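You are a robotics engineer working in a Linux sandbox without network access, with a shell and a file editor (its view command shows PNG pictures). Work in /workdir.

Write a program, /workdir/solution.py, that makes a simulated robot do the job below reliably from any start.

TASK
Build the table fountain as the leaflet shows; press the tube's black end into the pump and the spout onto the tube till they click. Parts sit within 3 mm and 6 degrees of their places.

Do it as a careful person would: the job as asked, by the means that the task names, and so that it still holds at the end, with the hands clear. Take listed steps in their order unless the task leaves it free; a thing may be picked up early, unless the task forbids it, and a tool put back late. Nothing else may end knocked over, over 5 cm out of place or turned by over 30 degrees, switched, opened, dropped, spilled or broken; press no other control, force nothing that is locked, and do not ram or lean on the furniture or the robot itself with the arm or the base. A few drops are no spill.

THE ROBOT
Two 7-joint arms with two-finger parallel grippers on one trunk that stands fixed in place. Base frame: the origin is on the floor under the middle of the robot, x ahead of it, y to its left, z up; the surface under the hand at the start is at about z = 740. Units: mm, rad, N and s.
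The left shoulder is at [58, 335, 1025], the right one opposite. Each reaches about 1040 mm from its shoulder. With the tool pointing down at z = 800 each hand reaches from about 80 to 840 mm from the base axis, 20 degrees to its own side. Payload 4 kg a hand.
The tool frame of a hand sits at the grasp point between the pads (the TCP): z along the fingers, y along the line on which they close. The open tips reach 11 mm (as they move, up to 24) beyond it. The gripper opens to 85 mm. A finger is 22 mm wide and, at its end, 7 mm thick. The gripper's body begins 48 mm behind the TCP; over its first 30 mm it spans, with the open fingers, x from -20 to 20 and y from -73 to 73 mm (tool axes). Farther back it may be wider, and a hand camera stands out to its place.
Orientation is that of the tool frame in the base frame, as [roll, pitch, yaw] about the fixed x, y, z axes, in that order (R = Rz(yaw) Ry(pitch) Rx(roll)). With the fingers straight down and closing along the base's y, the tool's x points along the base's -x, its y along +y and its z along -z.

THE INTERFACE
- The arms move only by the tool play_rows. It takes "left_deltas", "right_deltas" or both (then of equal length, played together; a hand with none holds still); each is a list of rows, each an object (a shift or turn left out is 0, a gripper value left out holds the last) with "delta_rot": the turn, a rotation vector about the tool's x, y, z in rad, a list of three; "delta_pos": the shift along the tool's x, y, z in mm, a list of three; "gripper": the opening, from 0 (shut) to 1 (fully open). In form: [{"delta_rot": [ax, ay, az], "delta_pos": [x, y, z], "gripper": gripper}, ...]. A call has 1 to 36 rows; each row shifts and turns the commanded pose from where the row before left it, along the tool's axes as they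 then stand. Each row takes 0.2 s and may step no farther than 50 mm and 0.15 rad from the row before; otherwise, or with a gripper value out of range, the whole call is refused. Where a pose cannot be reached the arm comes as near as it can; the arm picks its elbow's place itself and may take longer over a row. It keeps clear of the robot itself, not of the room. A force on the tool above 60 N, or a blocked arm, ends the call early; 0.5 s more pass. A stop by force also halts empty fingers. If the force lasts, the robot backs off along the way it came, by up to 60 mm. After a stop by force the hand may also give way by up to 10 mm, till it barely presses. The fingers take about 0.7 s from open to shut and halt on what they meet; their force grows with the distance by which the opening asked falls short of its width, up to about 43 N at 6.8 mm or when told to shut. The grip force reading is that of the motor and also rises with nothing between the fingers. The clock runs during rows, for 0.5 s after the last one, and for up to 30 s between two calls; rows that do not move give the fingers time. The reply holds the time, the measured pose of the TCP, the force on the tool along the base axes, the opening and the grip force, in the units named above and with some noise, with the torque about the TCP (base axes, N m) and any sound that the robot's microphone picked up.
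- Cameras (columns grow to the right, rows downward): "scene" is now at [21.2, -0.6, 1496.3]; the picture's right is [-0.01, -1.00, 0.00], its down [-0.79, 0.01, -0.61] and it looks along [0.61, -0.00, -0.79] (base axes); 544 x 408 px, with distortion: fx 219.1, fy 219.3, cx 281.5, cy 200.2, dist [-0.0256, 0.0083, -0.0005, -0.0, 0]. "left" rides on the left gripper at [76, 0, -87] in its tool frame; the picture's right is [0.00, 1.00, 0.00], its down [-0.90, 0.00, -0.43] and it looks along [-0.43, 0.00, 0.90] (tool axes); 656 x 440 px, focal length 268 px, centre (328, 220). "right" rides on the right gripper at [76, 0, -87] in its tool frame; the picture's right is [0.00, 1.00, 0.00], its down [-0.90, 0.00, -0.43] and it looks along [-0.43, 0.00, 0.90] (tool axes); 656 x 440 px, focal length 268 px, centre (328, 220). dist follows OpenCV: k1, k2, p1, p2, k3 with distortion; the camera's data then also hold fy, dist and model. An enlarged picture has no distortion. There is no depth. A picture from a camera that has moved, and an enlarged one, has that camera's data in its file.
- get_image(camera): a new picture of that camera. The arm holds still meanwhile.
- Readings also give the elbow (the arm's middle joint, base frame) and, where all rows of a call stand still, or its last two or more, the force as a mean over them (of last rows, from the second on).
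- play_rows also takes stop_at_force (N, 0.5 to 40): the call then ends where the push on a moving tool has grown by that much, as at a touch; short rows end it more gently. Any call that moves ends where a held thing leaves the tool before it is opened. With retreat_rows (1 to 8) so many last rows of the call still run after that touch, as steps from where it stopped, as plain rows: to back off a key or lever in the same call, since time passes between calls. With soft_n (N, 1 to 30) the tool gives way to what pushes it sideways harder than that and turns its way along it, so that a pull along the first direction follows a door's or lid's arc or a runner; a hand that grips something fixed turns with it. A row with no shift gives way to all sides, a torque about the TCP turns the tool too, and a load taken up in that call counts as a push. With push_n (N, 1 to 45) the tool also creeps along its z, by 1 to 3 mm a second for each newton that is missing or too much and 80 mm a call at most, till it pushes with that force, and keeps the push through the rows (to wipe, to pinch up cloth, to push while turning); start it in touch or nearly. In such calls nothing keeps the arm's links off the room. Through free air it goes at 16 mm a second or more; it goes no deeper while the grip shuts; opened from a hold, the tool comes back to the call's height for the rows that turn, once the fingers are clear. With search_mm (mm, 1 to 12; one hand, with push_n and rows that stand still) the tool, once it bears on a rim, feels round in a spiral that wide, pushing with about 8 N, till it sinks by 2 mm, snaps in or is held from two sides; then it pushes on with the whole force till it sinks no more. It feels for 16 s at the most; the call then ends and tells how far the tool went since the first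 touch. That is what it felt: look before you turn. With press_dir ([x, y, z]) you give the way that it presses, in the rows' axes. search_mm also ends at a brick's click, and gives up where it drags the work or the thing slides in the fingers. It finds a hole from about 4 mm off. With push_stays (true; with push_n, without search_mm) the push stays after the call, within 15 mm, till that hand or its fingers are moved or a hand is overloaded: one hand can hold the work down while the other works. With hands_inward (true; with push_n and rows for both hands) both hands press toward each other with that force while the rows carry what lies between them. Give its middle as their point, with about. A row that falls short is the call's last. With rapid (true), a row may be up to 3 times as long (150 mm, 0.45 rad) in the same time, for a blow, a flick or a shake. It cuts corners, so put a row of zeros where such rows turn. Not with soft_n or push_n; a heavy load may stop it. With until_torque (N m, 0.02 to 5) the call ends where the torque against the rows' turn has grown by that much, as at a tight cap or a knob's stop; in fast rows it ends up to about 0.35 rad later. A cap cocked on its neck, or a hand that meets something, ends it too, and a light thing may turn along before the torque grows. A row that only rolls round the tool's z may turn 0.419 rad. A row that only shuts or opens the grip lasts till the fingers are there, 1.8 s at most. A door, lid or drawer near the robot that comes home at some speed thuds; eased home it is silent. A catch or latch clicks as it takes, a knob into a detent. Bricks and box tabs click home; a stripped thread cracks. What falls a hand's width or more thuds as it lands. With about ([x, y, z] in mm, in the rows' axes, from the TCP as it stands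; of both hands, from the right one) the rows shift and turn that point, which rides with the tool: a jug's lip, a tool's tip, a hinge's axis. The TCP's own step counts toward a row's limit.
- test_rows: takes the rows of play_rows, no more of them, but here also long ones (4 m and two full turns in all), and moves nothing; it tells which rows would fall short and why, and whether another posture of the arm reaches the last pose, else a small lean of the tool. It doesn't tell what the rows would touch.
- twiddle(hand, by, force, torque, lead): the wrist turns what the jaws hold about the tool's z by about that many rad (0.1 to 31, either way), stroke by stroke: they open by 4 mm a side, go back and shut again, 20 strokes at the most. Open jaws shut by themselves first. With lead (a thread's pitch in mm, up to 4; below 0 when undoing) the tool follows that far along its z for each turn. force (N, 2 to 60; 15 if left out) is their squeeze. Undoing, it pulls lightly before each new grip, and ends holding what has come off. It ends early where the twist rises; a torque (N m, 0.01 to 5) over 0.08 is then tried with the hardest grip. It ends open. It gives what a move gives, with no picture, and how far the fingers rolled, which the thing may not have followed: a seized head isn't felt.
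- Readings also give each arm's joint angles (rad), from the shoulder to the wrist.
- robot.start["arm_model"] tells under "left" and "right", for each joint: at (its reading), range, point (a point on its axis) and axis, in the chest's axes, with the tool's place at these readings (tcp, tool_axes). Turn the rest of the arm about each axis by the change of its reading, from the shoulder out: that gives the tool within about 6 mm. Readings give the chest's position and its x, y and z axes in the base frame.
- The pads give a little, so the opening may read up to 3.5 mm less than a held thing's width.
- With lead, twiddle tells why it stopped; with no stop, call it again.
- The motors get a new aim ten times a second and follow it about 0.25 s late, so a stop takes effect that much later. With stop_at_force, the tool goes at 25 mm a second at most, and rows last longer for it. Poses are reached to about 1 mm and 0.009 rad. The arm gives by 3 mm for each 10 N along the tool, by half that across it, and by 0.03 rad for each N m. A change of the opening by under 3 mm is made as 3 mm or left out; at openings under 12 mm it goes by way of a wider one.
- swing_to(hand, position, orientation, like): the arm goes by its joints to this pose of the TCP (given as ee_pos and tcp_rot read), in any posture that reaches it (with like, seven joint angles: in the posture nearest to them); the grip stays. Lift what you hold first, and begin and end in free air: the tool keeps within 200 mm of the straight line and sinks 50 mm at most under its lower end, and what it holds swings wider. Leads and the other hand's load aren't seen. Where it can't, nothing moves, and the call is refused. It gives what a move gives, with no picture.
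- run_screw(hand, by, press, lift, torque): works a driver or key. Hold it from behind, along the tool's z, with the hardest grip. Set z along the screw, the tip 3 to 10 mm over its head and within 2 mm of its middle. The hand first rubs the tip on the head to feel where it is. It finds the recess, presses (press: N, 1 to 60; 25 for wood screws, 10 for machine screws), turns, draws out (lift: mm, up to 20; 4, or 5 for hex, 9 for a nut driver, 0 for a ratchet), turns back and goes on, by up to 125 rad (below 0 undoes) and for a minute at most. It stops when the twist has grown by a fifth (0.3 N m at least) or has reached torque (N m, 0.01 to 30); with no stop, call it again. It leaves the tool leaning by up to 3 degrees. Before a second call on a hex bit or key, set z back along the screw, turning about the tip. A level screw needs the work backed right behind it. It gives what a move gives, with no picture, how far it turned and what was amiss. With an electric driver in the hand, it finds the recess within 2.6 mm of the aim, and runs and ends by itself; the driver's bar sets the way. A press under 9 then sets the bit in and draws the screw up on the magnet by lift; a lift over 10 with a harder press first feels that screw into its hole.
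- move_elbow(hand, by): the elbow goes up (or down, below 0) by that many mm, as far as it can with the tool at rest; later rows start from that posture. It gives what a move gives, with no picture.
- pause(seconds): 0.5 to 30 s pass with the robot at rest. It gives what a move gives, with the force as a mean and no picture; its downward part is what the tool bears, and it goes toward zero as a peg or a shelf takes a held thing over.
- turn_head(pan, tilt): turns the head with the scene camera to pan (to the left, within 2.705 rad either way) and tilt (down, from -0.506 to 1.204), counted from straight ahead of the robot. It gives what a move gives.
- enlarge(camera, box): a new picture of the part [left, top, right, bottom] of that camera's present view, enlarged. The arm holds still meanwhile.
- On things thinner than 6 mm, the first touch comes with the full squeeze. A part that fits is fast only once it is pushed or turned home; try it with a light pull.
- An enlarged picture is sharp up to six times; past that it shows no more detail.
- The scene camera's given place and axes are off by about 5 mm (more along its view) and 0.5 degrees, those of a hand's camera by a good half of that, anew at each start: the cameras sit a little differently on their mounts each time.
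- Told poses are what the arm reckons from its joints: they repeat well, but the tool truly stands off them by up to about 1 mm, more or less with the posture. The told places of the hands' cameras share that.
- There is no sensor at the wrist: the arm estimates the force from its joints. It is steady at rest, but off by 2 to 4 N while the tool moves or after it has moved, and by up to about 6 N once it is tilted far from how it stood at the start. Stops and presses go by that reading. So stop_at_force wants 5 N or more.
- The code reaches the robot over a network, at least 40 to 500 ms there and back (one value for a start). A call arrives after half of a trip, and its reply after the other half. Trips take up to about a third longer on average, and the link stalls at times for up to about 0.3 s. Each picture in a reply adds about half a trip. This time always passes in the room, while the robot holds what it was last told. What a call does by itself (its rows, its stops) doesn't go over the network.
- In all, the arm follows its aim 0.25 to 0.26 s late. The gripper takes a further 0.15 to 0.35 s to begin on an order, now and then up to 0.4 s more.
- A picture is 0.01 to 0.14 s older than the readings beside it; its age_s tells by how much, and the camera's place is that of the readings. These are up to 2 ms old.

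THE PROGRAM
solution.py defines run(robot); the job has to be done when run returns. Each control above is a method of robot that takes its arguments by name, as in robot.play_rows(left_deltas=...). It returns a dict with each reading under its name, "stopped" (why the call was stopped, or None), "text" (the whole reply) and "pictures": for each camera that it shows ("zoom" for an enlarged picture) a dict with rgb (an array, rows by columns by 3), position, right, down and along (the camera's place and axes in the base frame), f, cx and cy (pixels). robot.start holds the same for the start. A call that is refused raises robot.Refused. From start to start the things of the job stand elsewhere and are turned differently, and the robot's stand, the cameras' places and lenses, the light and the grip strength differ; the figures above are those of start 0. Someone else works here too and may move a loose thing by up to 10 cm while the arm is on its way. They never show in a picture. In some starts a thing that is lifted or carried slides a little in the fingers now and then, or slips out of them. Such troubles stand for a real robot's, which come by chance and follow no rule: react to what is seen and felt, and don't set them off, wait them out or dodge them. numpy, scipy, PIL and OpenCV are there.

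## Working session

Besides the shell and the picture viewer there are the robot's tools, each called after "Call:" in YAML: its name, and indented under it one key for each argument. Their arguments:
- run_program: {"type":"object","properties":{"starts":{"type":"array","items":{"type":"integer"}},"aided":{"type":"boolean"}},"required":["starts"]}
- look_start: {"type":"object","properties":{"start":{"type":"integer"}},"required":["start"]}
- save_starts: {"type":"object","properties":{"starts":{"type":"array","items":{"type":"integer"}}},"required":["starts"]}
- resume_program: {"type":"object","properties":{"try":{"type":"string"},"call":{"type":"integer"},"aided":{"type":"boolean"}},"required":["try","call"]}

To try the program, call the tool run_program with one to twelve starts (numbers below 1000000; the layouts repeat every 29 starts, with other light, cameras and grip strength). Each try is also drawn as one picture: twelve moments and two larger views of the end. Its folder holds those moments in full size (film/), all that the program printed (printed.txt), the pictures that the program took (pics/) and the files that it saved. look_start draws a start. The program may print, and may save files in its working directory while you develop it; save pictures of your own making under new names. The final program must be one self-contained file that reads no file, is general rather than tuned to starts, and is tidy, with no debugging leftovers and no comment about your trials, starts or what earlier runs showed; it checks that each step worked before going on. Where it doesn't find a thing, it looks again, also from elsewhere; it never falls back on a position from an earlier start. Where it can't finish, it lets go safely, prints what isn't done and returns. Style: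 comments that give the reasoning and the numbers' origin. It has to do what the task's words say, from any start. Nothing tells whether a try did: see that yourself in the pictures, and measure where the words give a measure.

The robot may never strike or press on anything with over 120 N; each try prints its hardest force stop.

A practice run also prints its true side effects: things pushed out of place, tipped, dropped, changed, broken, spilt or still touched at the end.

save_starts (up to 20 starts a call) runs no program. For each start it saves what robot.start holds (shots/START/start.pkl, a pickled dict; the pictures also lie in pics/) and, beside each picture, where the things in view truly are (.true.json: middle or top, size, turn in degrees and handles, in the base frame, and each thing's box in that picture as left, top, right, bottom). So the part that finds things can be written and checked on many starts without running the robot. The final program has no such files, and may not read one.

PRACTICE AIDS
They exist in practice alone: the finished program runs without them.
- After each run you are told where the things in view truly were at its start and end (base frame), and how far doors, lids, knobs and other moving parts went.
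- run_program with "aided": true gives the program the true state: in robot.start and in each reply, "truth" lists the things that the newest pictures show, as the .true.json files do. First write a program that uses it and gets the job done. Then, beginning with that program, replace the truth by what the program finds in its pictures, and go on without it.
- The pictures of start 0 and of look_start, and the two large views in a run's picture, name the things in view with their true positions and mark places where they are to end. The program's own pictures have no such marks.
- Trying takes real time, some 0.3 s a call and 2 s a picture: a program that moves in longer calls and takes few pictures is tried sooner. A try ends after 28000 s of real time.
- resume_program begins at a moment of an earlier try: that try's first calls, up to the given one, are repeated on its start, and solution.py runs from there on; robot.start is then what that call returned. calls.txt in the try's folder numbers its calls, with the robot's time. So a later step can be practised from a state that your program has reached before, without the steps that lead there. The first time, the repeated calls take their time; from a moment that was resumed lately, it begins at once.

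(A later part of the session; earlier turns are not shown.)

View /tmp/m.png

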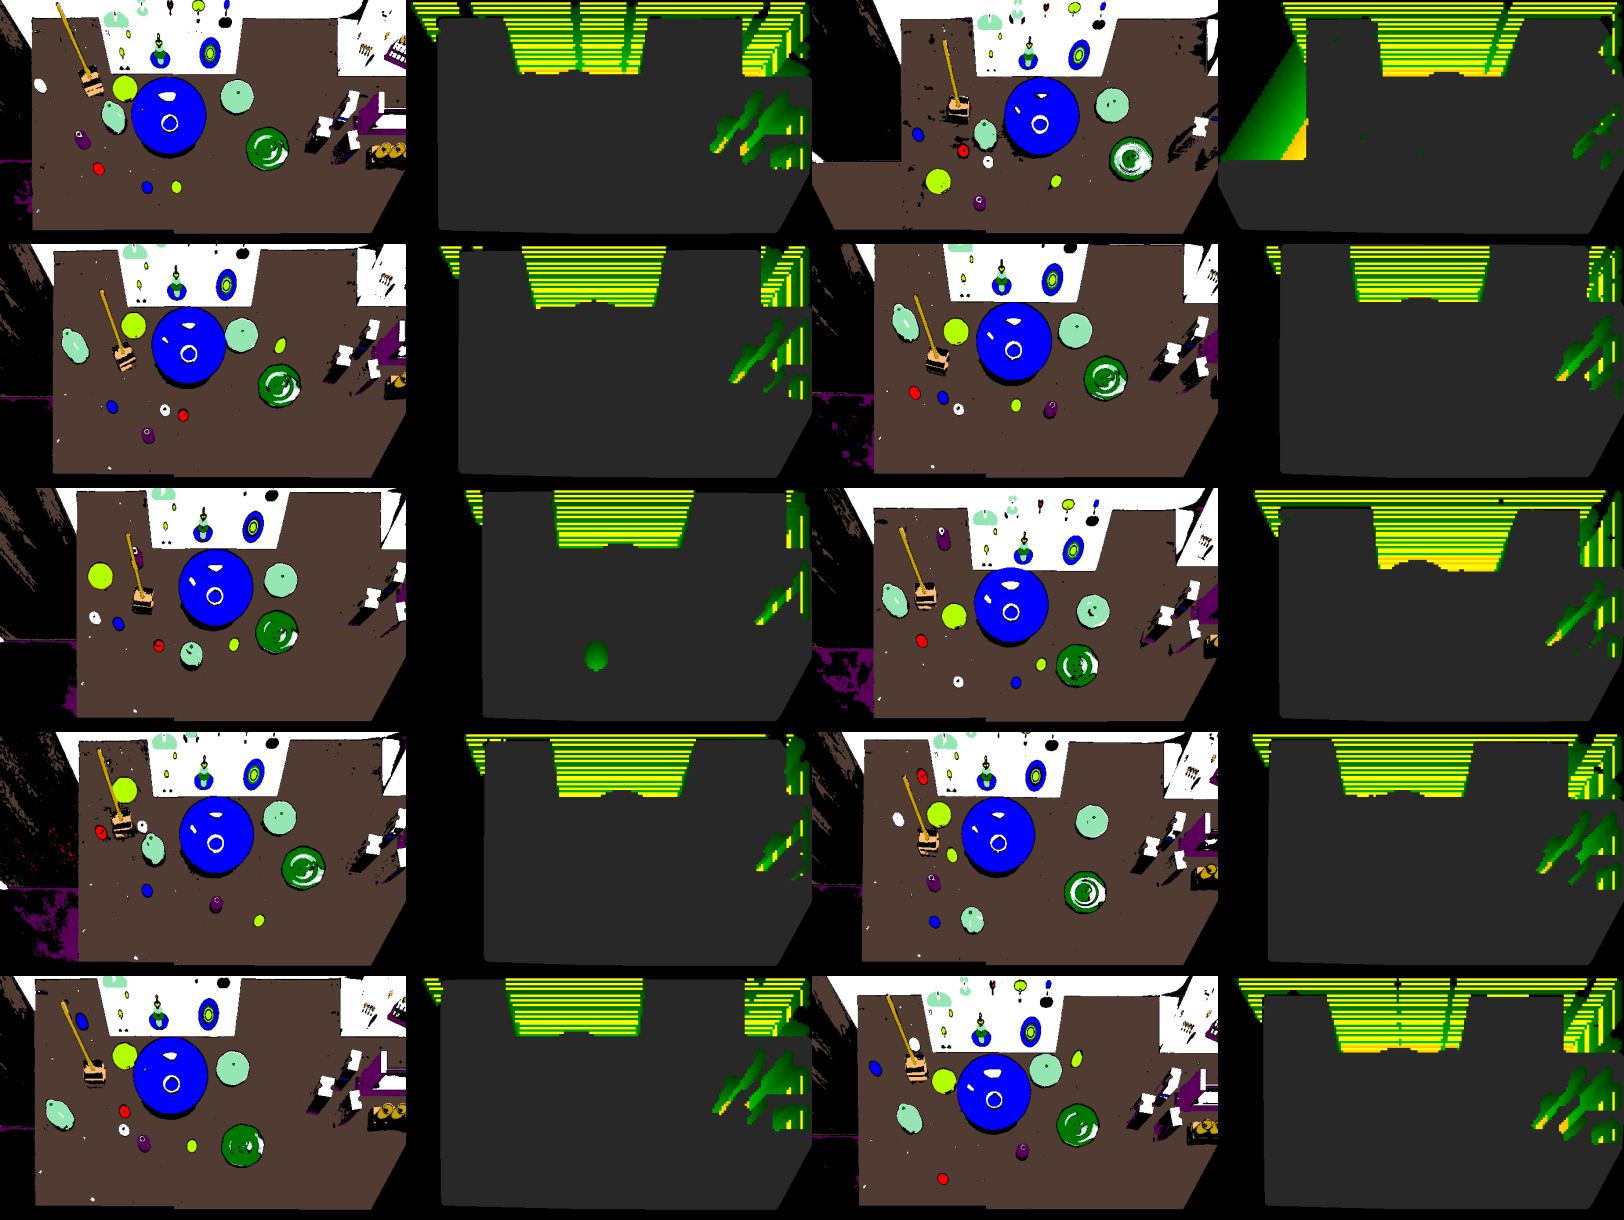

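```bash
cd /workdir && ls dev runs && cat dev/m_head.py dev/m_dbg.py dev/m_kin.py dev/m_arm.py
```

```text
dev:
base.py
e1.py
e2.py
e3.py
e4.py
e5.py
kin.py
m_arm.py
m_dbg.py
m_head.py
m_kin.py
m_parts.py
m_view.py
mont.py
truths.py
util.py

runs:
002_start0
003_start0
004_start0
005_start0
006_start0
007_start0
008_start0
009_start1
009_start11
009_start12
009_start14
009_start17
009_start19
009_start3
009_start5
009_start7
009_start8
from dataclasses import dataclass

import numpy as np
import cv2
from scipy import ndimage
from scipy.optimize import least_squares
from scipy.spatial import cKDTree
from scipy.spatial.transform import Rotation

TABLE = 740.0
UP = np.array([0.0, 0.0, 1.0])
rad = np.radians


class Trouble(Exception):
    pass


_LOG = open('log.txt', 'w')
np.set_printoptions(precision=3, suppress=True, linewidth=200)
def log(*a):
    print(*a, file=_LOG, flush=True)


def heading(az):
    return np.array([np.cos(az), np.sin(az), 0.0])


def tool_axes(az, tilt):
    """Tool frame whose fingers lean by tilt from straight down toward az, with the camera on top."""
    z = np.sin(tilt) * heading(az) - np.cos(tilt) * UP
    x = np.cos(tilt) * heading(az) + np.sin(tilt) * UP
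    return np.column_stack([x, np.cross(z, x), z])


def pose(xy, z, az, tilt, back=0.0):
    """A pose is [x, y, z, az, tilt]; this one has its TCP `back` mm short of xy along az."""
    return np.array([xy[0] - back * np.cos(az), xy[1] - back * np.sin(az), z, az, tilt])


def between(a, b, step=40.0, turn=0.12):
    """Evenly spaced poses from a (left out) to b. A held part stays upright as long as tilt stays."""
    n = int(np.ceil(max(np.linalg.norm(b[:3] - a[:3]) / step, np.linalg.norm(b[3:] - a[3:]) / turn, 1)))
    return [a + (b - a) * k / n for k in range(1, n + 1)]


def turn_between(R0, R1):
    return cv2.Rodrigues(R0.T @ R1)[0].ravel()


class Chain:
    """The arm's joints as robot.start tells them, in the base frame."""

    def __init__(self, start, hand):
        model = start["arm_model"][hand]
        A, origin = np.array(start["chest axes"], float).T, np.array(start["chest position"], float)
        self.at, self.range = np.array(model["at"]), np.array(model["range"])
        self.points = np.array(model["point"]) @ A.T + origin
        self.axes = np.array(model["axis"]) @ A.T
        self.axes /= np.linalg.norm(self.axes, axis=1)[:, None]
        self.tcp = A @ np.array(model["tcp"]) + origin
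        self.R = Rotation.from_matrix(A @ np.array(model["tool_axes"]).T).as_matrix()

    def forward(self, q):
        R, t = np.eye(3), np.zeros(3)
        points, axes = np.zeros((7, 3)), np.zeros((7, 3))
        for i in range(7):
            points[i], axes[i] = R @ self.points[i] + t, R @ self.axes[i]
            R = R @ cv2.Rodrigues(self.axes[i] * (q[i] - self.at[i]))[0]
            t = points[i] - R @ self.points[i]
        return R @ self.tcp + t, R @ self.R, points, axes

    def solve(self, q, target, rounds=8):
        """Least joint motion from q to the pose, which is how the arm itself follows rows."""
        goal = tool_axes(*target[3:])
        for _ in range(rounds):
            p, R, points, axes = self.forward(q)
            miss = np.r_[(target[:3] - p) / 300, R @ turn_between(R, goal)]
            if np.linalg.norm(miss) < 3e-3:
                return q
            J = np.vstack([np.cross(axes, p - points).T / 300, axes.T])
            dq = J.T @ np.linalg.solve(J @ J.T + 1e-3 * np.eye(6), miss)
            q = q + dq * min(1.0, 0.4 / np.abs(dq).max())
        return None

    def margin(self, q):
        """Distance in rad to the nearest joint limit; a nearly straight elbow counts as a limit."""
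        return min((q - self.range[:, 0]).min(), (self.range[:, 1] - q).min(), q[3] - 0.3)


def finger_reach(opening):
    """How far the tips stand beyond the TCP: 11 mm when open, 24 near shut (57 mm links)."""
    return 11 + 57 * (np.sqrt(1 - ((opening - 10) / 114) ** 2) - 0.753)


def hand_hull(opening):
    """Points on the hand's skin in the tool frame."""
    def box(x, y, z):
        grid = np.meshgrid(*[np.linspace(a, b, int(np.ceil(abs(b - a) / 14)) + 1) for a, b in (x, y, z)])
        return np.stack(grid, -1).reshape(-1, 3)
    tip, half = finger_reach(opening), opening / 2
    side = np.vstack([box((-11, 11), (half, half + 8), (tip - 15, tip)),
                      box((-11, 11), (half, half + 15), (tip - 38, tip - 15)),
                      box((-19, 19), (half, half + 27), (tip - 60, tip - 38)),
                      box((-20, 20), (0, 52 + opening / 4), (-88, -48))])
    around = np.linspace(0, 2 * np.pi, 16, endpoint=False)
    wrist = [[39 * np.cos(a), 39 * np.sin(a), z] for a in around for z in range(-100, -300, -16)]
    return np.vstack([side, side * [1, -1, 1], wrist,
                      box((-57, -37), (-16, 16), (-118, -80)),      # plug box under the body
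                      box((61, 93), (-16, 16), (-114, -82)),        # camera
                      box((37, 72), (-45, 45), (-165, -140))])      # the wrist's own camera housing


PARK_Z = 1120.0


class Arm:
    def __init__(self, robot, hand):
        self.robot, self.hand, self.reading = robot, hand, robot.start
        self.chain = Chain(robot.start, hand)
        self.side = 1 if hand == "left" else -1
        self.parked = np.array([420.0, 480.0 * self.side, PARK_Z, rad(15) * self.side, rad(30)])
        self.rest = self.chain.solve(np.array([-0.3, 0.1, 0, 2.0, 0, 0.5, 0]), self.parked, 60)
        self.az = 0.0
        self.mount = np.zeros(6)

    def read(self, name):
        return np.array(self.reading[f"{self.hand}_{name}"], float)

    @property
    def p(self):
        return self.read("ee_pos")

    @property
    def R(self):
        return Rotation.from_euler("xyz", self.read("tcp_rot")).as_matrix()

    @property
    def pose(self):
        R = self.R
        az = np.arctan2(R[0, 1], -R[1, 1])
        az += 2 * np.pi * np.round((self.az - az) / (2 * np.pi))
        return np.r_[self.p, az, np.arctan2(R[2, 0], -R[2, 2])]

    def play(self, rows, **how):
        for i in range(0, len(rows), 36):
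            self.reading = self.robot.play_rows(**{f"{self.hand}_deltas": rows[i:i + 36]}, **how)
            extra = [l for l in self.reading['text'].split('\n') if not l.startswith(('left_','right_','chest','head','clock','left joints','right joints'))]
            if extra or self.reading['stopped']: log('   TEXT', self.reading['stopped'], extra)
            if self.reading["stopped"]:
                break
        return self.reading["stopped"]

    def go(self, *targets, step=40.0, opening=None, **how):
        p, R, last, rows = self.p, self.R, self.pose, []
        for target in targets:
            for via in between(last, target, step):
                R1 = tool_axes(*via[3:])
                rows.append({"delta_pos": (R.T @ (via[:3] - p)).tolist(), "delta_rot": turn_between(R, R1).tolist()})
                p, R = via[:3], R1
            last = target
        if opening is not None:
            rows[0]["gripper"] = opening / 85
        stopped = self.play(rows, **how)
        self.az = last[3]
        log(self.hand, 'go', np.round(last[:3],1), np.round(np.degrees(last[3:])), 'err', np.round(self.p-last[:3],1), np.round(turn_between(R, self.R),3), 'F', self.read('wrist_force'), 'w', self.read('grip_width'), 't', self.reading['clock'])
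        return stopped

    def grip(self, opening):
        self.play([{"gripper": opening / 85}])
        log(self.hand, 'grip', opening, self.read('grip_width'), self.read('grip_force'), 'F', self.read('wrist_force'))
        return float(self.read("grip_width"))

    def trace(self, q, start, targets, room=None, hull=None):
        """Follows a path in the model. Gives the last posture, the least joint margin and clearance."""
        margin, clear = np.inf, np.inf
        for target in targets:
            for via in between(start, target):
                q = self.chain.solve(q, via)
                if q is None:
                    return None, -1.0, -1.0
                margin = min(margin, self.chain.margin(q))
            start = target
        return q, margin, clear

    def park(self):
        here = self.pose
        high = np.r_[here[:2], max(here[2], 1080), here[3:]]
        best = max((self.parked + [0, 0, 0, k * 2 * np.pi, 0] for k in (-1, 0, 1)),
                   key=lambda goal: self.trace(self.read("joint angles"), here, [high, goal])[1])
        self.go(high, best)
        self.az = self.parked[3]
        log('park q', self.read('joint angles'), np.round(self.rest,2))
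        if np.abs(self.read("joint angles") - self.rest).max() > 0.5:
            self.reading = self.robot.swing_to(hand=self.hand, position=self.parked[:3].tolist(), like=self.rest.tolist(),
                orientation=Rotation.from_matrix(tool_axes(*self.parked[3:])).as_euler("xyz").tolist())
            log('swung q', self.read('joint angles'), self.reading['clock'])
```

```bash
cd /workdir && cat dev/m_parts.py dev/m_view.py && cat /tmp/c.py && cat dev/util.py dev/truths.py dev/mont.py dev/e5.py
```

```text
@dataclass(frozen=True)
class Part:
    """A body of revolution. All lengths are measured on close-up pictures, heights from its foot."""
    colour: str
    discs: tuple            # (height, radius) along its outline
    marks: tuple = ()       # (height, radius) of sharp circles seen from above; the first is the best
    width: float = 0.0      # across the place where it is gripped
    low: float = 0.0        # the lowest corner of the fingertips stays this high
    seat: float = 0.0       # height of its foot above the basin's floor once built in

    @property
    def height(self):
        return self.discs[-1][0]

    @property
    def radius(self):
        return max(r for _, r in self.discs)


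def dish(colour, radius, seat):
    return Part(colour, ((13, radius), (26, 14)), ((26, 6.0),), 28, 11, seat)


def bead(colour, seat):
    return Part(colour, ((2, 13), (12, 16), (24, 13)), ((24, 7.5), (24, 12.5)), 32, 3, seat)


# In the order of the leaflet's steps 2 to 11.
STEPS = {
    "pump": Part("black", ((0, 22), (29, 22), (42, 9)), ((42, 8.75), (42, 7.0)), 44, 13, 0),
    "tube": Part("brass", ((0, 5), (202, 5)), ((202, 3.0), (202, 3.8)), 10, 125, 30),
    "cover": Part("celadon", ((0, 37), (38, 37), (52, 18), (68, 15)), ((68, 6.0),), 31, 54, 0),
    "large dish": dish("green", 70, 68),
    "white bead": bead("white", 94),
    "middle dish": dish("celadon", 54, 118),
    "brown bead": bead("red", 144),
    "small dish": dish("lime", 39, 168),
    "blue bead": bead("blue", 194),
    "spout": Part("lime", ((1, 13), (10, 15.5), (22, 13), (37, 4)), ((37, 2.6), (37, 4.2)), 31, 4, 220),
}
PARTS = dict(STEPS, block=Part("wood", ((0, 34), (34, 34))),
             basin=Part("blue", ((4, 85), (50, 118)), ((19, 27.5),)))
FLOOR = 9.0                 # the basin's floor above the table
IN_BLOCK = 6.0              # the tube's foot above the table while it stands in its block


def project(pic, points):
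    """Pixels of base-frame points; points behind the camera land far outside the picture."""
    d = np.asarray(points, float) - pic["position"]
    depth = np.maximum(d @ pic["along"], 1e-3)
    return np.stack([pic["cx"] + pic["f"] * (d @ pic["right"]) / depth,
                     pic["cy"] + pic["f"] * (d @ pic["down"]) / depth], -1)


def sample(image, pixels):
    pixels = pixels.astype(np.float32)
    return cv2.remap(image, pixels[..., 0], pixels[..., 1], cv2.INTER_LINEAR, borderValue=(np.nan,) * 3)


def log_colours(pic, blur):
    """Logarithms turn the unknown gain and colour cast into plain offsets."""
    return np.log(cv2.GaussianBlur(pic["rgb"].astype(np.float32), (0, 0), blur) + 4)


def circle(count):
    angles = np.arange(count) * 2 * np.pi / count
    return np.c_[np.cos(angles), np.sin(angles)]


CELL = 2.0
CORNER = np.array([240.0, -740.0])
GROUND = np.stack(np.meshgrid(CORNER[0] + CELL * np.arange(420), CORNER[1] + CELL * np.arange(700),
                              [TABLE], indexing="ij"), -1)[:, :, 0]


class Overview:
    """Pictures from one viewpoint, laid flat on the table top and sorted by colour."""

    def __init__(self, pics):
        self.eye = np.array(pics[0]["position"], float)
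        flat = np.full(GROUND.shape, np.nan, np.float32)
        for pic in pics:
            colours = log_colours(pic, 0.7)
            if "blind" in pic:
                colours[pic["blind"]] = np.nan
            tile = sample(colours, project(pic, GROUND))
            shared = np.isfinite(tile[..., 0] + flat[..., 0])
            if shared.sum() > 500:
                tile += np.median(flat[shared] - tile[shared], 0)
            flat = np.where(np.isnan(flat), tile, flat)
        self.seen = np.isfinite(flat[..., 0])
        flat = np.nan_to_num(flat)
        tone = np.dstack([flat[..., 0] - flat[..., 1], flat[..., 2] - flat[..., 1], flat.mean(2)])

        # The table fills most of the near middle, so the median there is its colour. A smooth fit
        # then follows its shading, which spans a factor of two from front to back.
        x, y = (GROUND[..., 0] - 600) / 400, GROUND[..., 1] / 400
        tone -= np.median(tone[self.seen & (np.abs(x) < 0.65) & (np.abs(y) < 0.95)], 0)
        terms = np.dstack([x ** 0, x, y, x * x, x * y, y * y])
        local = tone
        for limits in ((0.08, 0.15, 0.5), (0.06, 0.10, 0.3), (0.06, 0.10, 0.25)):
            fits = (self.seen & (np.abs(local) < limits).all(2))[::4, ::4]
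            local = tone - terms @ np.linalg.lstsq(terms[::4, ::4][fits], tone[::4, ::4][fits], rcond=None)[0]

        # Limits lie halfway between the parts' colours: log(R/G), log(B/G), log(brightness), less the table's.
        red, blue, light = tone[..., 0], tone[..., 1], local[..., 2]
        grey = (red > -0.31) & (local[..., 0] < -0.07) & (local[..., 1] > 0.03) & (blue < 0.4)
        self.masks = {
            "blue": (blue > 0.45) & (red < -0.15),
            "lime": (blue < -0.55) & (red < -0.13),
            "brass": (blue < -0.55) & (red > -0.13) & (red < 0.42),
            "red": red > 0.42,
            "green": (red < -0.54) & (np.abs(blue) < 0.4),
            "celadon": (red > -0.56) & (red < -0.31) & (np.abs(blue - 0.07) < 0.2) & (light > 0.1),
            "white": grey & (light > 0.25),
            "black": grey & (light < -0.15),
            "wood": (np.abs(red) < 0.12) & (blue > -0.55) & (local[..., 1] < -0.06) & (light > 0.17),
            "table": (np.abs(local[..., 0] - 0.02) < 0.09) & (np.abs(local[..., 1] + 0.03) < 0.13)
                     & (light > -0.9) & (light < 0.24),
        }
        self.masks = {name: mask & self.seen for name, mask in self.masks.items()}
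        bare = ndimage.binary_opening(self.masks["table"], iterations=4)
        labels = ndimage.label(bare)[0]
        biggest = np.argwhere(labels == np.argmax(np.bincount(labels[bare])))
        hull = cv2.convexHull(biggest[:, ::-1].astype(np.int32))
        self.top = cv2.fillConvexPoly(np.zeros(bare.shape, np.uint8), hull, 1) > 0
        self.bright = self.seen & (light > 0.24)

    def flatten(self, xy, height):
        """Where a point this high above the table appears on it, and by how much it is enlarged."""
        scale = (self.eye[2] - TABLE) / (self.eye[2] - TABLE - height)
        return self.eye[:2] + (xy - self.eye[:2]) * scale, scale

    @staticmethod
    def at(mask, xy):
        i, j = np.moveaxis(np.round((xy - CORNER) / CELL).astype(int), -1, 0)
        inside = (i >= 0) & (i < mask.shape[0]) & (j >= 0) & (j < mask.shape[1])
        return mask[i * inside, j * inside] & inside

    def outline(self, part, xy, foot=0.0):
        """24 points round the silhouette of the part for each of the places xy."""
        ways = circle(24)
        rims = []
        for height, radius in part.discs:
            centre, scale = self.flatten(xy, foot + height)
            rims.append(centre[:, None] + radius * scale * ways)
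        rims = np.array(rims)
        outermost = (rims * ways).sum(-1).argmax(0)
        return np.take_along_axis(rims, outermost[None, ..., None], 0)[0]

    def find(self, part):
        """Up to three (score, place): the part's colour fills its silhouette there, and ends at its edge."""
        mask, ways = self.masks[part.colour], circle(24)
        places = GROUND[::2, ::2, :2][self.top[::2, ::2]]
        near = ndimage.uniform_filter(mask.astype(np.float32), int(part.radius)) > 0.15
        places = places[self.at(near, self.flatten(places, part.height / 2)[0])]
        rim = self.outline(part, places)
        middle = rim.mean(1, keepdims=True)
        inside = np.hstack([rim - 3 * ways, middle + 0.65 * (rim - middle), middle + 0.3 * (rim - middle)[:, ::2]])
        outside = np.hstack([rim + 5 * ways, rim + 11 * ways])
        # White all round means a picture on a leaflet or a piece of another kit.
        score = self.at(mask, inside).mean(1) - self.at(mask, outside).mean(1) \
            - 0.7 * self.at(self.masks["white"], outside).mean(1)
        found = []
        while len(found) < 3 and len(score) and score.max() > 0.25:
            around = np.linalg.norm(places - places[score.argmax()], axis=1) < part.radius + 20
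            found.append((score.max(), places[around & (score > score.max() - 0.05)].mean(0)))
            places, score = places[~around], score[~around]
        return found

    def clutter(self, known):
        """Points that fill whatever stands on the table besides the known (part, place, foot height).

        A thing stands where the table is hidden, and is no taller than the line of sight over it."""
        other = self.seen & ~self.masks["table"] & (self.top | self.bright)
        other = ndimage.binary_closing(ndimage.binary_opening(other, iterations=2), iterations=4).astype(np.uint8)
        for part, xy, foot in known:
            rim = self.outline(part, np.array([xy]), foot)[0] + (12 + 0.1 * part.radius) * circle(24)
            cv2.fillPoly(other, [np.round((rim - CORNER) / CELL)[:, ::-1].astype(np.int32)], 0)
        other = ndimage.binary_opening(other, iterations=4)
        places, points = GROUND[::4, ::4, :2][other[::4, ::4]], []
        other = ndimage.binary_fill_holes(other)
        for height in range(0, 290, 10):
            points.append(np.c_[places, np.full(len(places), TABLE + height)])
            flat = self.flatten(places, height + 5)[0]
            places = places[self.at(other, flat) | ~self.at(self.seen, flat)]
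        return np.vstack(points)
for f in ('util','truths','m_head','m_parts','m_view'): exec(open(f'dev/{f}.py').read())
import time
np.set_printoptions(precision=0, suppress=True, linewidth=150)
COL={'blue':(255,0,0),'lime':(0,255,180),'brass':(0,160,200),'red':(0,0,255),'green':(0,120,0),'celadon':(180,230,150),'white':(255,255,255),'black':(90,0,90),'wood':(120,190,255),'table':(50,60,80)}
out=[]
for d in sorted(glob.glob('runs/009_*')):
    s=int(d.split('start')[1]); T=start_truth(s); t0=time.time()
    V=Overview([load(f) for f in sorted(glob.glob(d+'/pics/*zoom.png'))[:2]])
    line=f'{s:2} '; known=[]
    for k,p in PARTS.items():
        if k=='tube': continue
        F=V.find(p)
        if F: known.append((p,F[0][1],0))
        if k=='block' and F: known.append((PARTS['tube'],F[0][1],6))
        line+=f"{k[:3]} "+(f"{F[0][0]:.2f}/{F[1][0] if len(F)>1 else 0:.2f} {np.linalg.norm(F[0][1]-T[k][:2]):2.0f}|" if F else 'NONE|')
    C=V.clutter(known)
    print(line, round(time.time()-t0,1))
    im=np.zeros(GROUND.shape,np.uint8)
    for c in list(COL)[::-1]: im[V.masks[c]]=COL[c]
    h=np.zeros(GROUND.shape,np.uint8); h[V.top]=(40,40,40)
    for p in C: i,j=np.round((p[:2]-CORNER)/CELL).astype(int); h[i:i+4,j:j+4]=(0,min(255,60+(p[2]-740)*0.8),255 if p[2]>900 else 0)
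    out.append(cv2.resize(np.hstack([im[::-1,::-1],h[::-1,::-1]]),None,fx=0.58,fy=0.58,interpolation=cv2.INTER_AREA))
cv2.imwrite('/tmp/m.png',np.vstack([np.hstack(out[i:i+2]) for i in range(0,10,2)]))
import json, cv2, numpy as np
from scipy.spatial.transform import Rotation as Rot
def load(f):
    f=f[:-4] if f.endswith('.png') else f
    d=json.load(open(f+'.json'))
    for k in ('position','right','down','along'): d[k]=np.array(d[k],float)
    d['rgb']=cv2.imread(f+'.png')[:,:,::-1].copy()
    return d
def proj(pic,P):
    d=np.asarray(P,float)-pic['position']; z=d@pic['along']
    return np.stack([pic['cx']+pic['f']*(d@pic['right'])/z, pic['cy']+pic.get('fy',pic['f'])*(d@pic['down'])/z],-1)
def plane_view(pic,o,ex,ey,xr,yr,s,grid=10):
    xs=np.arange(xr[0],xr[1],1/s); ys=np.arange(yr[1],yr[0],-1/s)
    X,Y=np.meshgrid(xs,ys); P=np.asarray(o)+X[...,None]*np.asarray(ex)+Y[...,None]*np.asarray(ey)
    uv=proj(pic,P).astype(np.float32)
    im=cv2.remap(pic['rgb'],uv[...,0],uv[...,1],cv2.INTER_CUBIC)[:,:,::-1].copy()
    ov=im.copy()
    for x in np.arange(np.ceil(xr[0]/grid)*grid,xr[1],grid):
        u=int(round((x-xr[0])*s)); cv2.line(ov,(u,0),(u,im.shape[0]),(0,255,255) if x else (0,0,255),1); cv2.putText(im,str(int(x)),(u+1,10),0,0.33,(255,255,0),1);cv2.putText(ov,str(int(x)),(u+1,10),0,0.33,(255,255,0),1)
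    for y in np.arange(np.ceil(yr[0]/grid)*grid,yr[1],grid):
        v=int(round((yr[1]-y)*s)); cv2.line(ov,(0,v),(im.shape[1],v),(0,255,255) if y else (0,0,255),1); cv2.putText(im,str(int(y)),(1,v-1),0,0.33,(255,255,0),1);cv2.putText(ov,str(int(y)),(1,v-1),0,0.33,(255,255,0),1)
    return cv2.addWeighted(im,0.7,ov,0.3,0)
import json,glob,os
KEY={'pump':'cordless fountain pump','tube':'brass riser tube','block':'tube block','cover':'pump cover','large dish':'large fountain dish','middle dish':'middle fountain dish','small dish':'small fountain dish','white bead':'white glazed bead','brown bead':'brown glazed bead','blue bead':'blue glazed bead','spout':'bud spout','basin':'fountain basin'}
def start_truth(s):
    s%=29; T={}
    for f in glob.glob(f'/workdir/shots/{s}/pics/*.true.json'):
        for t in json.load(open(f))['things']: T[t['name']]=t
    out={k:T[v]['centre'] for k,v in KEY.items() if v in T}
    if 'tube' in out: out.setdefault('block',out['tube'])
    if s==1: out['white bead']=[755,501,752]
    return out
import sys, cv2, numpy as np, os
out, cols, scale = sys.argv[1], int(sys.argv[2]), float(sys.argv[3])
ims=[]
for f in sys.argv[4:]:
    im=cv2.imread(f); im=cv2.resize(im,None,fx=scale,fy=scale,interpolation=cv2.INTER_AREA if scale<1 else cv2.INTER_CUBIC)
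    cv2.putText(im,os.path.basename(f)[:-4],(3,14),0,0.45,(0,255,255),1); ims.append(im)
h=max(i.shape[0] for i in ims); w=max(i.shape[1] for i in ims)
rows=(len(ims)+cols-1)//cols
M=np.zeros((rows*h,cols*w,3),np.uint8)
for k,i in enumerate(ims): M[k//cols*h:k//cols*h+i.shape[0],k%cols*w:k%cols*w+i.shape[1]]=i
cv2.imwrite(out,M)

def project(pic, P):
    d = np.asarray(P, float)-pic['position']
    z = d@pic['along']
    return np.stack([pic['cx']+pic['f']*(d@pic['right'])/z, pic['cy']+pic['f']*(d@pic['down'])/z], -1)

def zoom(robot, cam, pic, P, k=4):
    u, v = project(pic, P); h, w = pic['rgb'].shape[:2]
    a, b = w/k/2, h/k/2
    u = np.clip(u, a, w-a); v = np.clip(v, b, h-b)
    return robot.enlarge(camera=cam, box=[float(u-a), float(v-b), float(u+a), float(v+b)])['pictures']['zoom']


def run(robot):
    L, Rr = Arm(robot,'left'), Arm(robot,'right')
    L.park(); Rr.park()
    robot.turn_head(pan=0, tilt=0.87)
    pic = robot.get_image(camera='scene')['pictures']['scene']
    for ys in ((-60,560),(-620,60)):
        P = np.array([[x,y,z] for x,z in ((290,740),(1000,740),(800,960)) for y in ys])
        uv = project(pic,P); lo,hi = np.clip(uv.min(0),0,None), np.minimum(uv.max(0),[544,408])
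        robot.enlarge(camera='scene', box=[float(v) for v in (*lo,*hi)])
    B = [t['centre'] for t in robot.start['truth'] if 'basin' in t['name']][0]
    zoom(robot,'scene',pic,np.array(B)+[270,0,110],4)
```

```bash
cd /workdir && cat dev/e4.py; ls runs/007_start0 runs/007_start0/pics | head -100; cat runs/007_start0/log.txt | head -60 | cut -c1-220
```

```text
def project(pic, P):
    d = np.asarray(P, float)-pic['position']
    z = d@pic['along']
    return np.stack([pic['cx']+pic['f']*(d@pic['right'])/z, pic['cy']+pic['f']*(d@pic['down'])/z], -1)

def zoom(robot, cam, pic, P, k=4):
    u, v = project(pic, P); h, w = pic['rgb'].shape[:2]
    a, b = w/k/2, h/k/2
    u = np.clip(u, a, w-a); v = np.clip(v, b, h-b)
    return robot.enlarge(camera=cam, box=[float(u-a), float(v-b), float(u+a), float(v+b)])['pictures']['zoom']


def run(robot):
    log(robot.start.keys())
    if 'arm_model' not in robot.start:
        import pickle
        s0 = pickle.load(open('/workdir/shots/0/start.pkl','rb'))
        robot.start['arm_model'] = s0['arm_model']
    if 'left_ee_pos' not in robot.start:
        robot.start.update(robot.pause(seconds=0.5))
    L, Rr = Arm(robot,'left'), Arm(robot,'right')
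    L.az = -0.5; Rr.az = 1
    T = {'cover':[652,216],'large':[511,-250],'white':[493,45],'middle':[706,-195],'brown':[907,270],'small':[748,179],'blue':[574,413],'spout':[414,20]}
    D = np.radians
    B = np.array([680,20,0.])
    def truth(names):
        r = robot.get_image(camera='scene')
        for t in r['truth']:
            if any(n in t['name'] for n in names): log('   TRUTH', t['name'], t['centre'], t['tilt'], t['foot_top_z'])
    def P(c,z,az,t,a): return pose(c,z,D(az),D(t),a)
    def side(P,k=3):
        pic = robot.get_image(camera='right')['pictures']['right']
        zoom(robot,'right',pic,P,k)
    def settle(A,goal):
        for k in range(3):
            if np.abs(A.p-goal[:3]).max()<0.4: break
            A.go(goal)
    watch = P([600,-130],900,60,105,0)
    Rr.go(watch)
    seat = 749
    for name, az, azp, w, low, h, t in [('cover',-30,-30,31,53,68,55),('large',-75,-50,28,10,26,55),('white',-80,-40,32,3,24,55),('middle',-55,-50,28,10,26,45),('brown',0,-30,32,3,24,45),('small',-10,-30,28,10,26,45),('blue',-30,-30,32,3,24,30),('spout',-60,-30,31,4,37,30)]:
        c = T[name]; a = 12 if t>40 else 8
        zg = low + 24*np.cos(D(t))+11*np.sin(D(t))
        if name in ('large','middle'): Rr.park()
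        L.go(P(c,1060,az,t,a), P(c,740+zg+70,az,t,a), opening=w+20); settle(L,P(c,740+zg+70,az,t,a))
        robot.get_image(camera='left')
        L.go(P(c,740+zg,az,t,a), stop_at_force=8)
        L.grip(0); robot.get_image(camera='left')
        L.go(P(c,1000+zg,az,t,a), P(B,1000+zg,azp,t,a))
        if name in ('large','middle'): Rr.go(P([600,-130],1060,60,80,0), watch)
        settle(L,P(B,990+zg,azp,t,a))
        robot.get_image(camera='left'); side(B+[0,0,1000],3); truth([name])
        L.go(P(B,seat+zg-5-(12 if name=='spout' else 0),azp,t,a), stop_at_force=6, step=10)
        log('seat', L.p[2]-zg); robot.get_image(camera='left'); truth([name,'tube'])
        if name=='spout':
            for k in range(14):
                L.go(L.pose-[0,0,2,0,0],step=1)
                if 'snap' in L.reading['text']: break
            side(B+[0,0,980],3)
        L.grip(w+20); L.go(P(B,L.p[2]+20,azp,t,60)); L.go(P(B,1060,azp,t,60)); truth([name,'tube'])
        seat += h
    side(B+[0,0,900],1.5)
runs/007_start0:
calls.txt
film
film.png
log.txt
pics
printed.txt
solution.py

runs/007_start0/pics:
000_left.json
000_left.png
000_right.json
000_right.png
000_scene.json
000_scene.png
016_left.json
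016_left.png
020_left.json
020_left.png
021_right.json
021_right.png
022_zoom.json
022_zoom.png
027_scene.json
027_scene.png
032_left.json
032_left.png
034_scene.json
034_scene.png
037_left.json
037_left.png
038_right.json
038_right.png
039_zoom.json
039_zoom.png
042_scene.json
042_scene.png
043_left.json
043_left.png
044_right.json
044_right.png
045_zoom.json
045_zoom.png
055_scene.json
055_scene.png
056_left.json
056_left.png
057_right.json
057_right.png
058_zoom.json
058_zoom.png
061_scene.json
061_scene.png
left go [ 420.  480. 1120.] [15. 30.] err [0.2 0.3 0.7] [-0.     0.     0.002] F [-0.6  1.1 -1.1] w 85.2 t 7.0
park q [-0.791 -0.173 -0.241  1.899 -0.227  0.915  0.374] [-0.48 -0.17  0.01  1.91 -0.14  0.9   0.28]
right go [ 420. -480. 1120.] [-15.  30.] err [0.6 0.2 0.5] [ 0.002  0.003 -0.002] F [ 0.7 -1.7  0.5] w 85.2 t 13.8
park q [-0.735 -0.173 -0.197  1.904 -0.216  0.906  0.361] [-0.48 -0.17  0.01  1.91 -0.14  0.9   0.28]
right go [ 590. -140.  850.] [60. 80.] err [-0.9  0.  -1. ] [ 0.004 -0.003  0.002] F [-2.2 -2.   1.1] w 85.2 t 18.3
left go [465.4 159.9 860. ] [-40.  30.] err [-0.  -1.1  0. ] [-0.001  0.001 -0.002] F [-2.8  1.4  0.2] w 62.4 t 21.8
left go [465.4 159.9 860. ] [-40.  30.] err [-0.   0.2 -0.3] [-0.001  0.    -0.002] F [-1.6  1.7  0.9] w 62.4 t 22.6
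left go [465.4 159.9 860. ] [-40.  30.] err [ 0.1  0.2 -0.3] [-0.001  0.    -0.002] F [-1.7  1.7  0.9] w 62.4 t 23.3
left go [465.4 159.9 860. ] [-40.  30.] err [-0.   0.2 -0.4] [-0.001  0.    -0.002] F [-1.7  1.8  0.9] w 62.4 t 24.1
[465.4 160.1 859.7]
[465.5 160.1 859.7]
left go [465.4 159.9 778. ] [-40.  30.] err [-0.4 -0.2  0.5] [ 0.    -0.004  0.006] F [-0.5  0.8  1.5] w 62.4 t 29.5
left grip 0 42.8 42.1 F [-0.4  0.4  1.3]
left go [675.4  23.9 805. ] [-40.  30.] err [1.  0.5 1.5] [0.    0.001 0.004] F [-1.5  0.   0.4] w 42.8 t 34.2
left go [675.4  23.9 805. ] [-40.  30.] err [-0.4 -0.1 -1.8] [ 0.006  0.    -0.004] F [-1.   0.5  0.2] w 42.8 t 35.0
   TEXT stopped in row 9 (left hand): the force on the tool changed by as much as was asked; the commanded pose now lies on the row's line, as far along as the tool got ["stopped in row 9 (left hand): the force on the to
left go [675.4  23.9 775. ] [-40.  30.] err [ 0.1 -0.5 13. ] [-0.004  0.003 -0.   ] F [-0.7  0.4  1.3] w 42.8 t 37.7
left grip 60 60.0 0.1 F [-0.6  0.6  0.8]
left go [ 675.4   23.9 1000. ] [-40.  30.] err [-0.7  0.3 -0.2] [-0.002 -0.004 -0.   ] F [-1.3  0.4 -0.6] w 60.0 t 40.6
   TRUTH cordless fountain pump [680.0, 20.0, 770.0] 0 [749.0, 791.0]
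   TRUTH pump cover [652.0, 216.0, 774.0] 0 [740.0, 808.0]
   TRUTH fountain basin [680.0, 20.0, 765.0] 0 [740.0, 790.0]
left go [691.6 319.5 895. ] [-20.  55.] err [ 0.7 -0.3 -0.2] [ 0.003 -0.002  0.004] F [-1.8  0.   0. ] w 40.0 t 43.5
left go [742.4 301.1 895. ] [-20.  55.] err [-0.2 -0.6  0.7] [-0.002  0.    -0.003] F [-0.4  0.5 -0.8] w 40.0 t 44.5
left grip 0 9.6 42.5 F [ 0.1  0.2 -0.9]
left go [742.4 301.1 995. ] [-20.  55.] err [-0.5 -0.7  0.3] [-0.003  0.    -0.002] F [-2.   0.6 -0.2] w 9.6 t 48.5
   TRUTH brass riser tube [748.0, 298.0, 946.0] 0 [845.0, 1047.0]
   TRUTH tube block [747.0, 299.0, 757.0] 0 [740.0, 774.0]
left go [674.8  23.  950. ] [-30.  55.] err [ 1.3 -0.1 -1.2] [0.005 0.003 0.   ] F [-0.4  0.6  0.8] w 9.6 t 51.2
left go [674.8  23.  950. ] [-30.  55.] err [-0.1  0.5  0.1] [0.005 0.003 0.   ] F [-1.3  0.3  0.4] w 9.6 t 52.2
   TEXT stopped in row 15 (left hand): the force on the tool changed by as much as was asked; the commanded pose now lies on the row's line, as far along as the tool got ["stopped in row 15 (left hand): the force on the 
left go [674.8  23.  910. ] [-30.  55.] err [-0.2  0.4 20.5] [-0.004 -0.005  0.002] F [-1.7  0.3 -0.1] w 9.6 t 56.1
   TRUTH cordless fountain pump [679.0, 21.0, 770.0] 0 [749.0, 791.0]
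   TRUTH pump cover [652.0, 216.0, 774.0] 0 [740.0, 808.0]
   TRUTH brass riser tube [680.0, 20.0, 881.0] 0 [780.0, 982.0]
   TRUTH tube block [747.0, 299.0, 757.0] 0 [740.0, 774.0]
left go [674.6  23.4 928.5] [-30.  55.] err [ 0.1 -0.1  1.9] [-0.001  0.001 -0.001] F [-1.9  0.3  2.2] w 9.6 t 57.5
left go [674.7  23.3 928.4] [-30.  55.] err [ 0.  -0.1  1.9] [-0. -0.  0.] F [-2.5  0.4  4.7] w 9.6 t 58.5
left go [674.7  23.2 928.3] [-30.  55.] err [ 0.3 -0.2  1.9] [0.001 0.    0.   ] F [-3.   0.8  7.3] w 9.6 t 59.5
left go [675.   23.  928.2] [-30.  55.] err [ 0.1 -0.1  2. ] [-0.001  0.     0.002] F [-4.1  1.6  9.6] w 9.6 t 60.4
left go [675.1  22.9 928.2] [-30.  55.] err [0.3 0.1 1.9] [ 0.001  0.002 -0.   ] F [-4.5  1.5 12.1] w 9.6 t 61.4
   TEXT None ['heard: snap']
left go [675.4  23.  928.1] [-30.  55.] err [-0.3  0.1  0.9] [0.    0.005 0.001] F [-3.9  2.7 14.5] w 9.6 t 62.4
left go [675.1  23.1 927. ] [-30.  55.] err [ 0.2 -0.4  2. ] [0.001 0.002 0.002] F [-4.3  3.1 15.5] w 9.6 t 63.3
left go [675.3  22.7 927. ] [-30.  55.] err [0.3 0.  2. ] [ 0.001 -0.     0.002] F [-4.9  2.2 17.5] w 9.6 t 64.3
   TRUTH cordless fountain pump [680.0, 20.0, 770.0] 0 [749.0, 791.0]
   TRUTH pump cover [652.0, 216.0, 774.0] 0 [740.0, 808.0]
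   TRUTH brass riser tube [681.0, 20.0, 880.0] 0 [779.0, 981.0]
   TRUTH tube block [747.0, 299.0, 757.0] 0 [740.0, 774.0]
left grip 40 40.0 0.0 F [-0.2  0.4 -0.3]
left go [ 628.   50. 1050.] [-30.  55.] err [  0.2   0.8 -14.5] [-0.    -0.009 -0.007] F [-1.4  1.7  0.1] w 40.0 t 69.1
   TRUTH cordless fountain pump [680.0, 20.0, 770.0] 0 [749.0, 791.0]
   TRUTH pump cover [652.0, 216.0, 774.0] 0 [740.0, 808.0]
   TRUTH brass riser tube [680.0, 20.0, 880.0] 0 [779.0, 981.0]
   TRUTH tube block [747.0, 299.0, 757.0] 0 [740.0, 774.0]
```

View /workdir/start0/pics/000_scene.png

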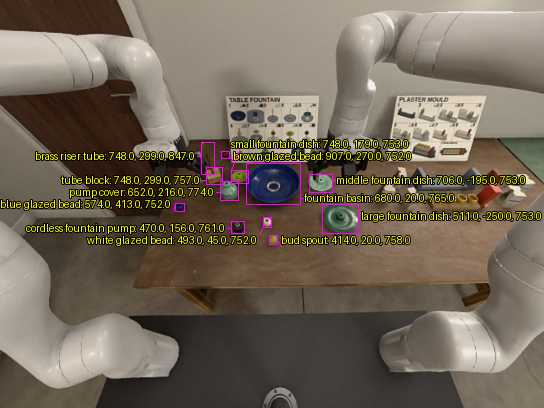

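```bash
cd /workdir && python3 dev/mont.py /tmp/a.png 3 0.8 runs/007_start0/pics/0{16,20,32,37,43,56}_left.png; ls runs/008_start0/pics/*left.png; python3 dev/mont.py /tmp/b.png 4 0.62 $(ls runs/008_start0/pics/*left.png | head -24)
```

```text
runs/008_start0/pics/069_left.png
runs/008_start0/pics/073_left.png
runs/008_start0/pics/079_left.png
runs/008_start0/pics/085_left.png
runs/008_start0/pics/095_left.png
runs/008_start0/pics/099_left.png
runs/008_start0/pics/106_left.png
runs/008_start0/pics/112_left.png
runs/008_start0/pics/122_left.png
runs/008_start0/pics/126_left.png
runs/008_start0/pics/132_left.png
runs/008_start0/pics/137_left.png
runs/008_start0/pics/149_left.png
runs/008_start0/pics/152_left.png
runs/008_start0/pics/158_left.png
runs/008_start0/pics/163_left.png
runs/008_start0/pics/172_left.png
runs/008_start0/pics/175_left.png
runs/008_start0/pics/179_left.png
runs/008_start0/pics/184_left.png
runs/008_start0/pics/194_left.png
runs/008_start0/pics/197_left.png
runs/008_start0/pics/203_left.png
runs/008_start0/pics/208_left.png
runs/008_start0/pics/217_left.png
runs/008_start0/pics/220_left.png
runs/008_start0/pics/225_left.png
runs/008_start0/pics/230_left.png
runs/008_start0/pics/240_left.png
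runs/008_start0/pics/243_left.png
runs/008_start0/pics/248_left.png
runs/008_start0/pics/253_left.png
```

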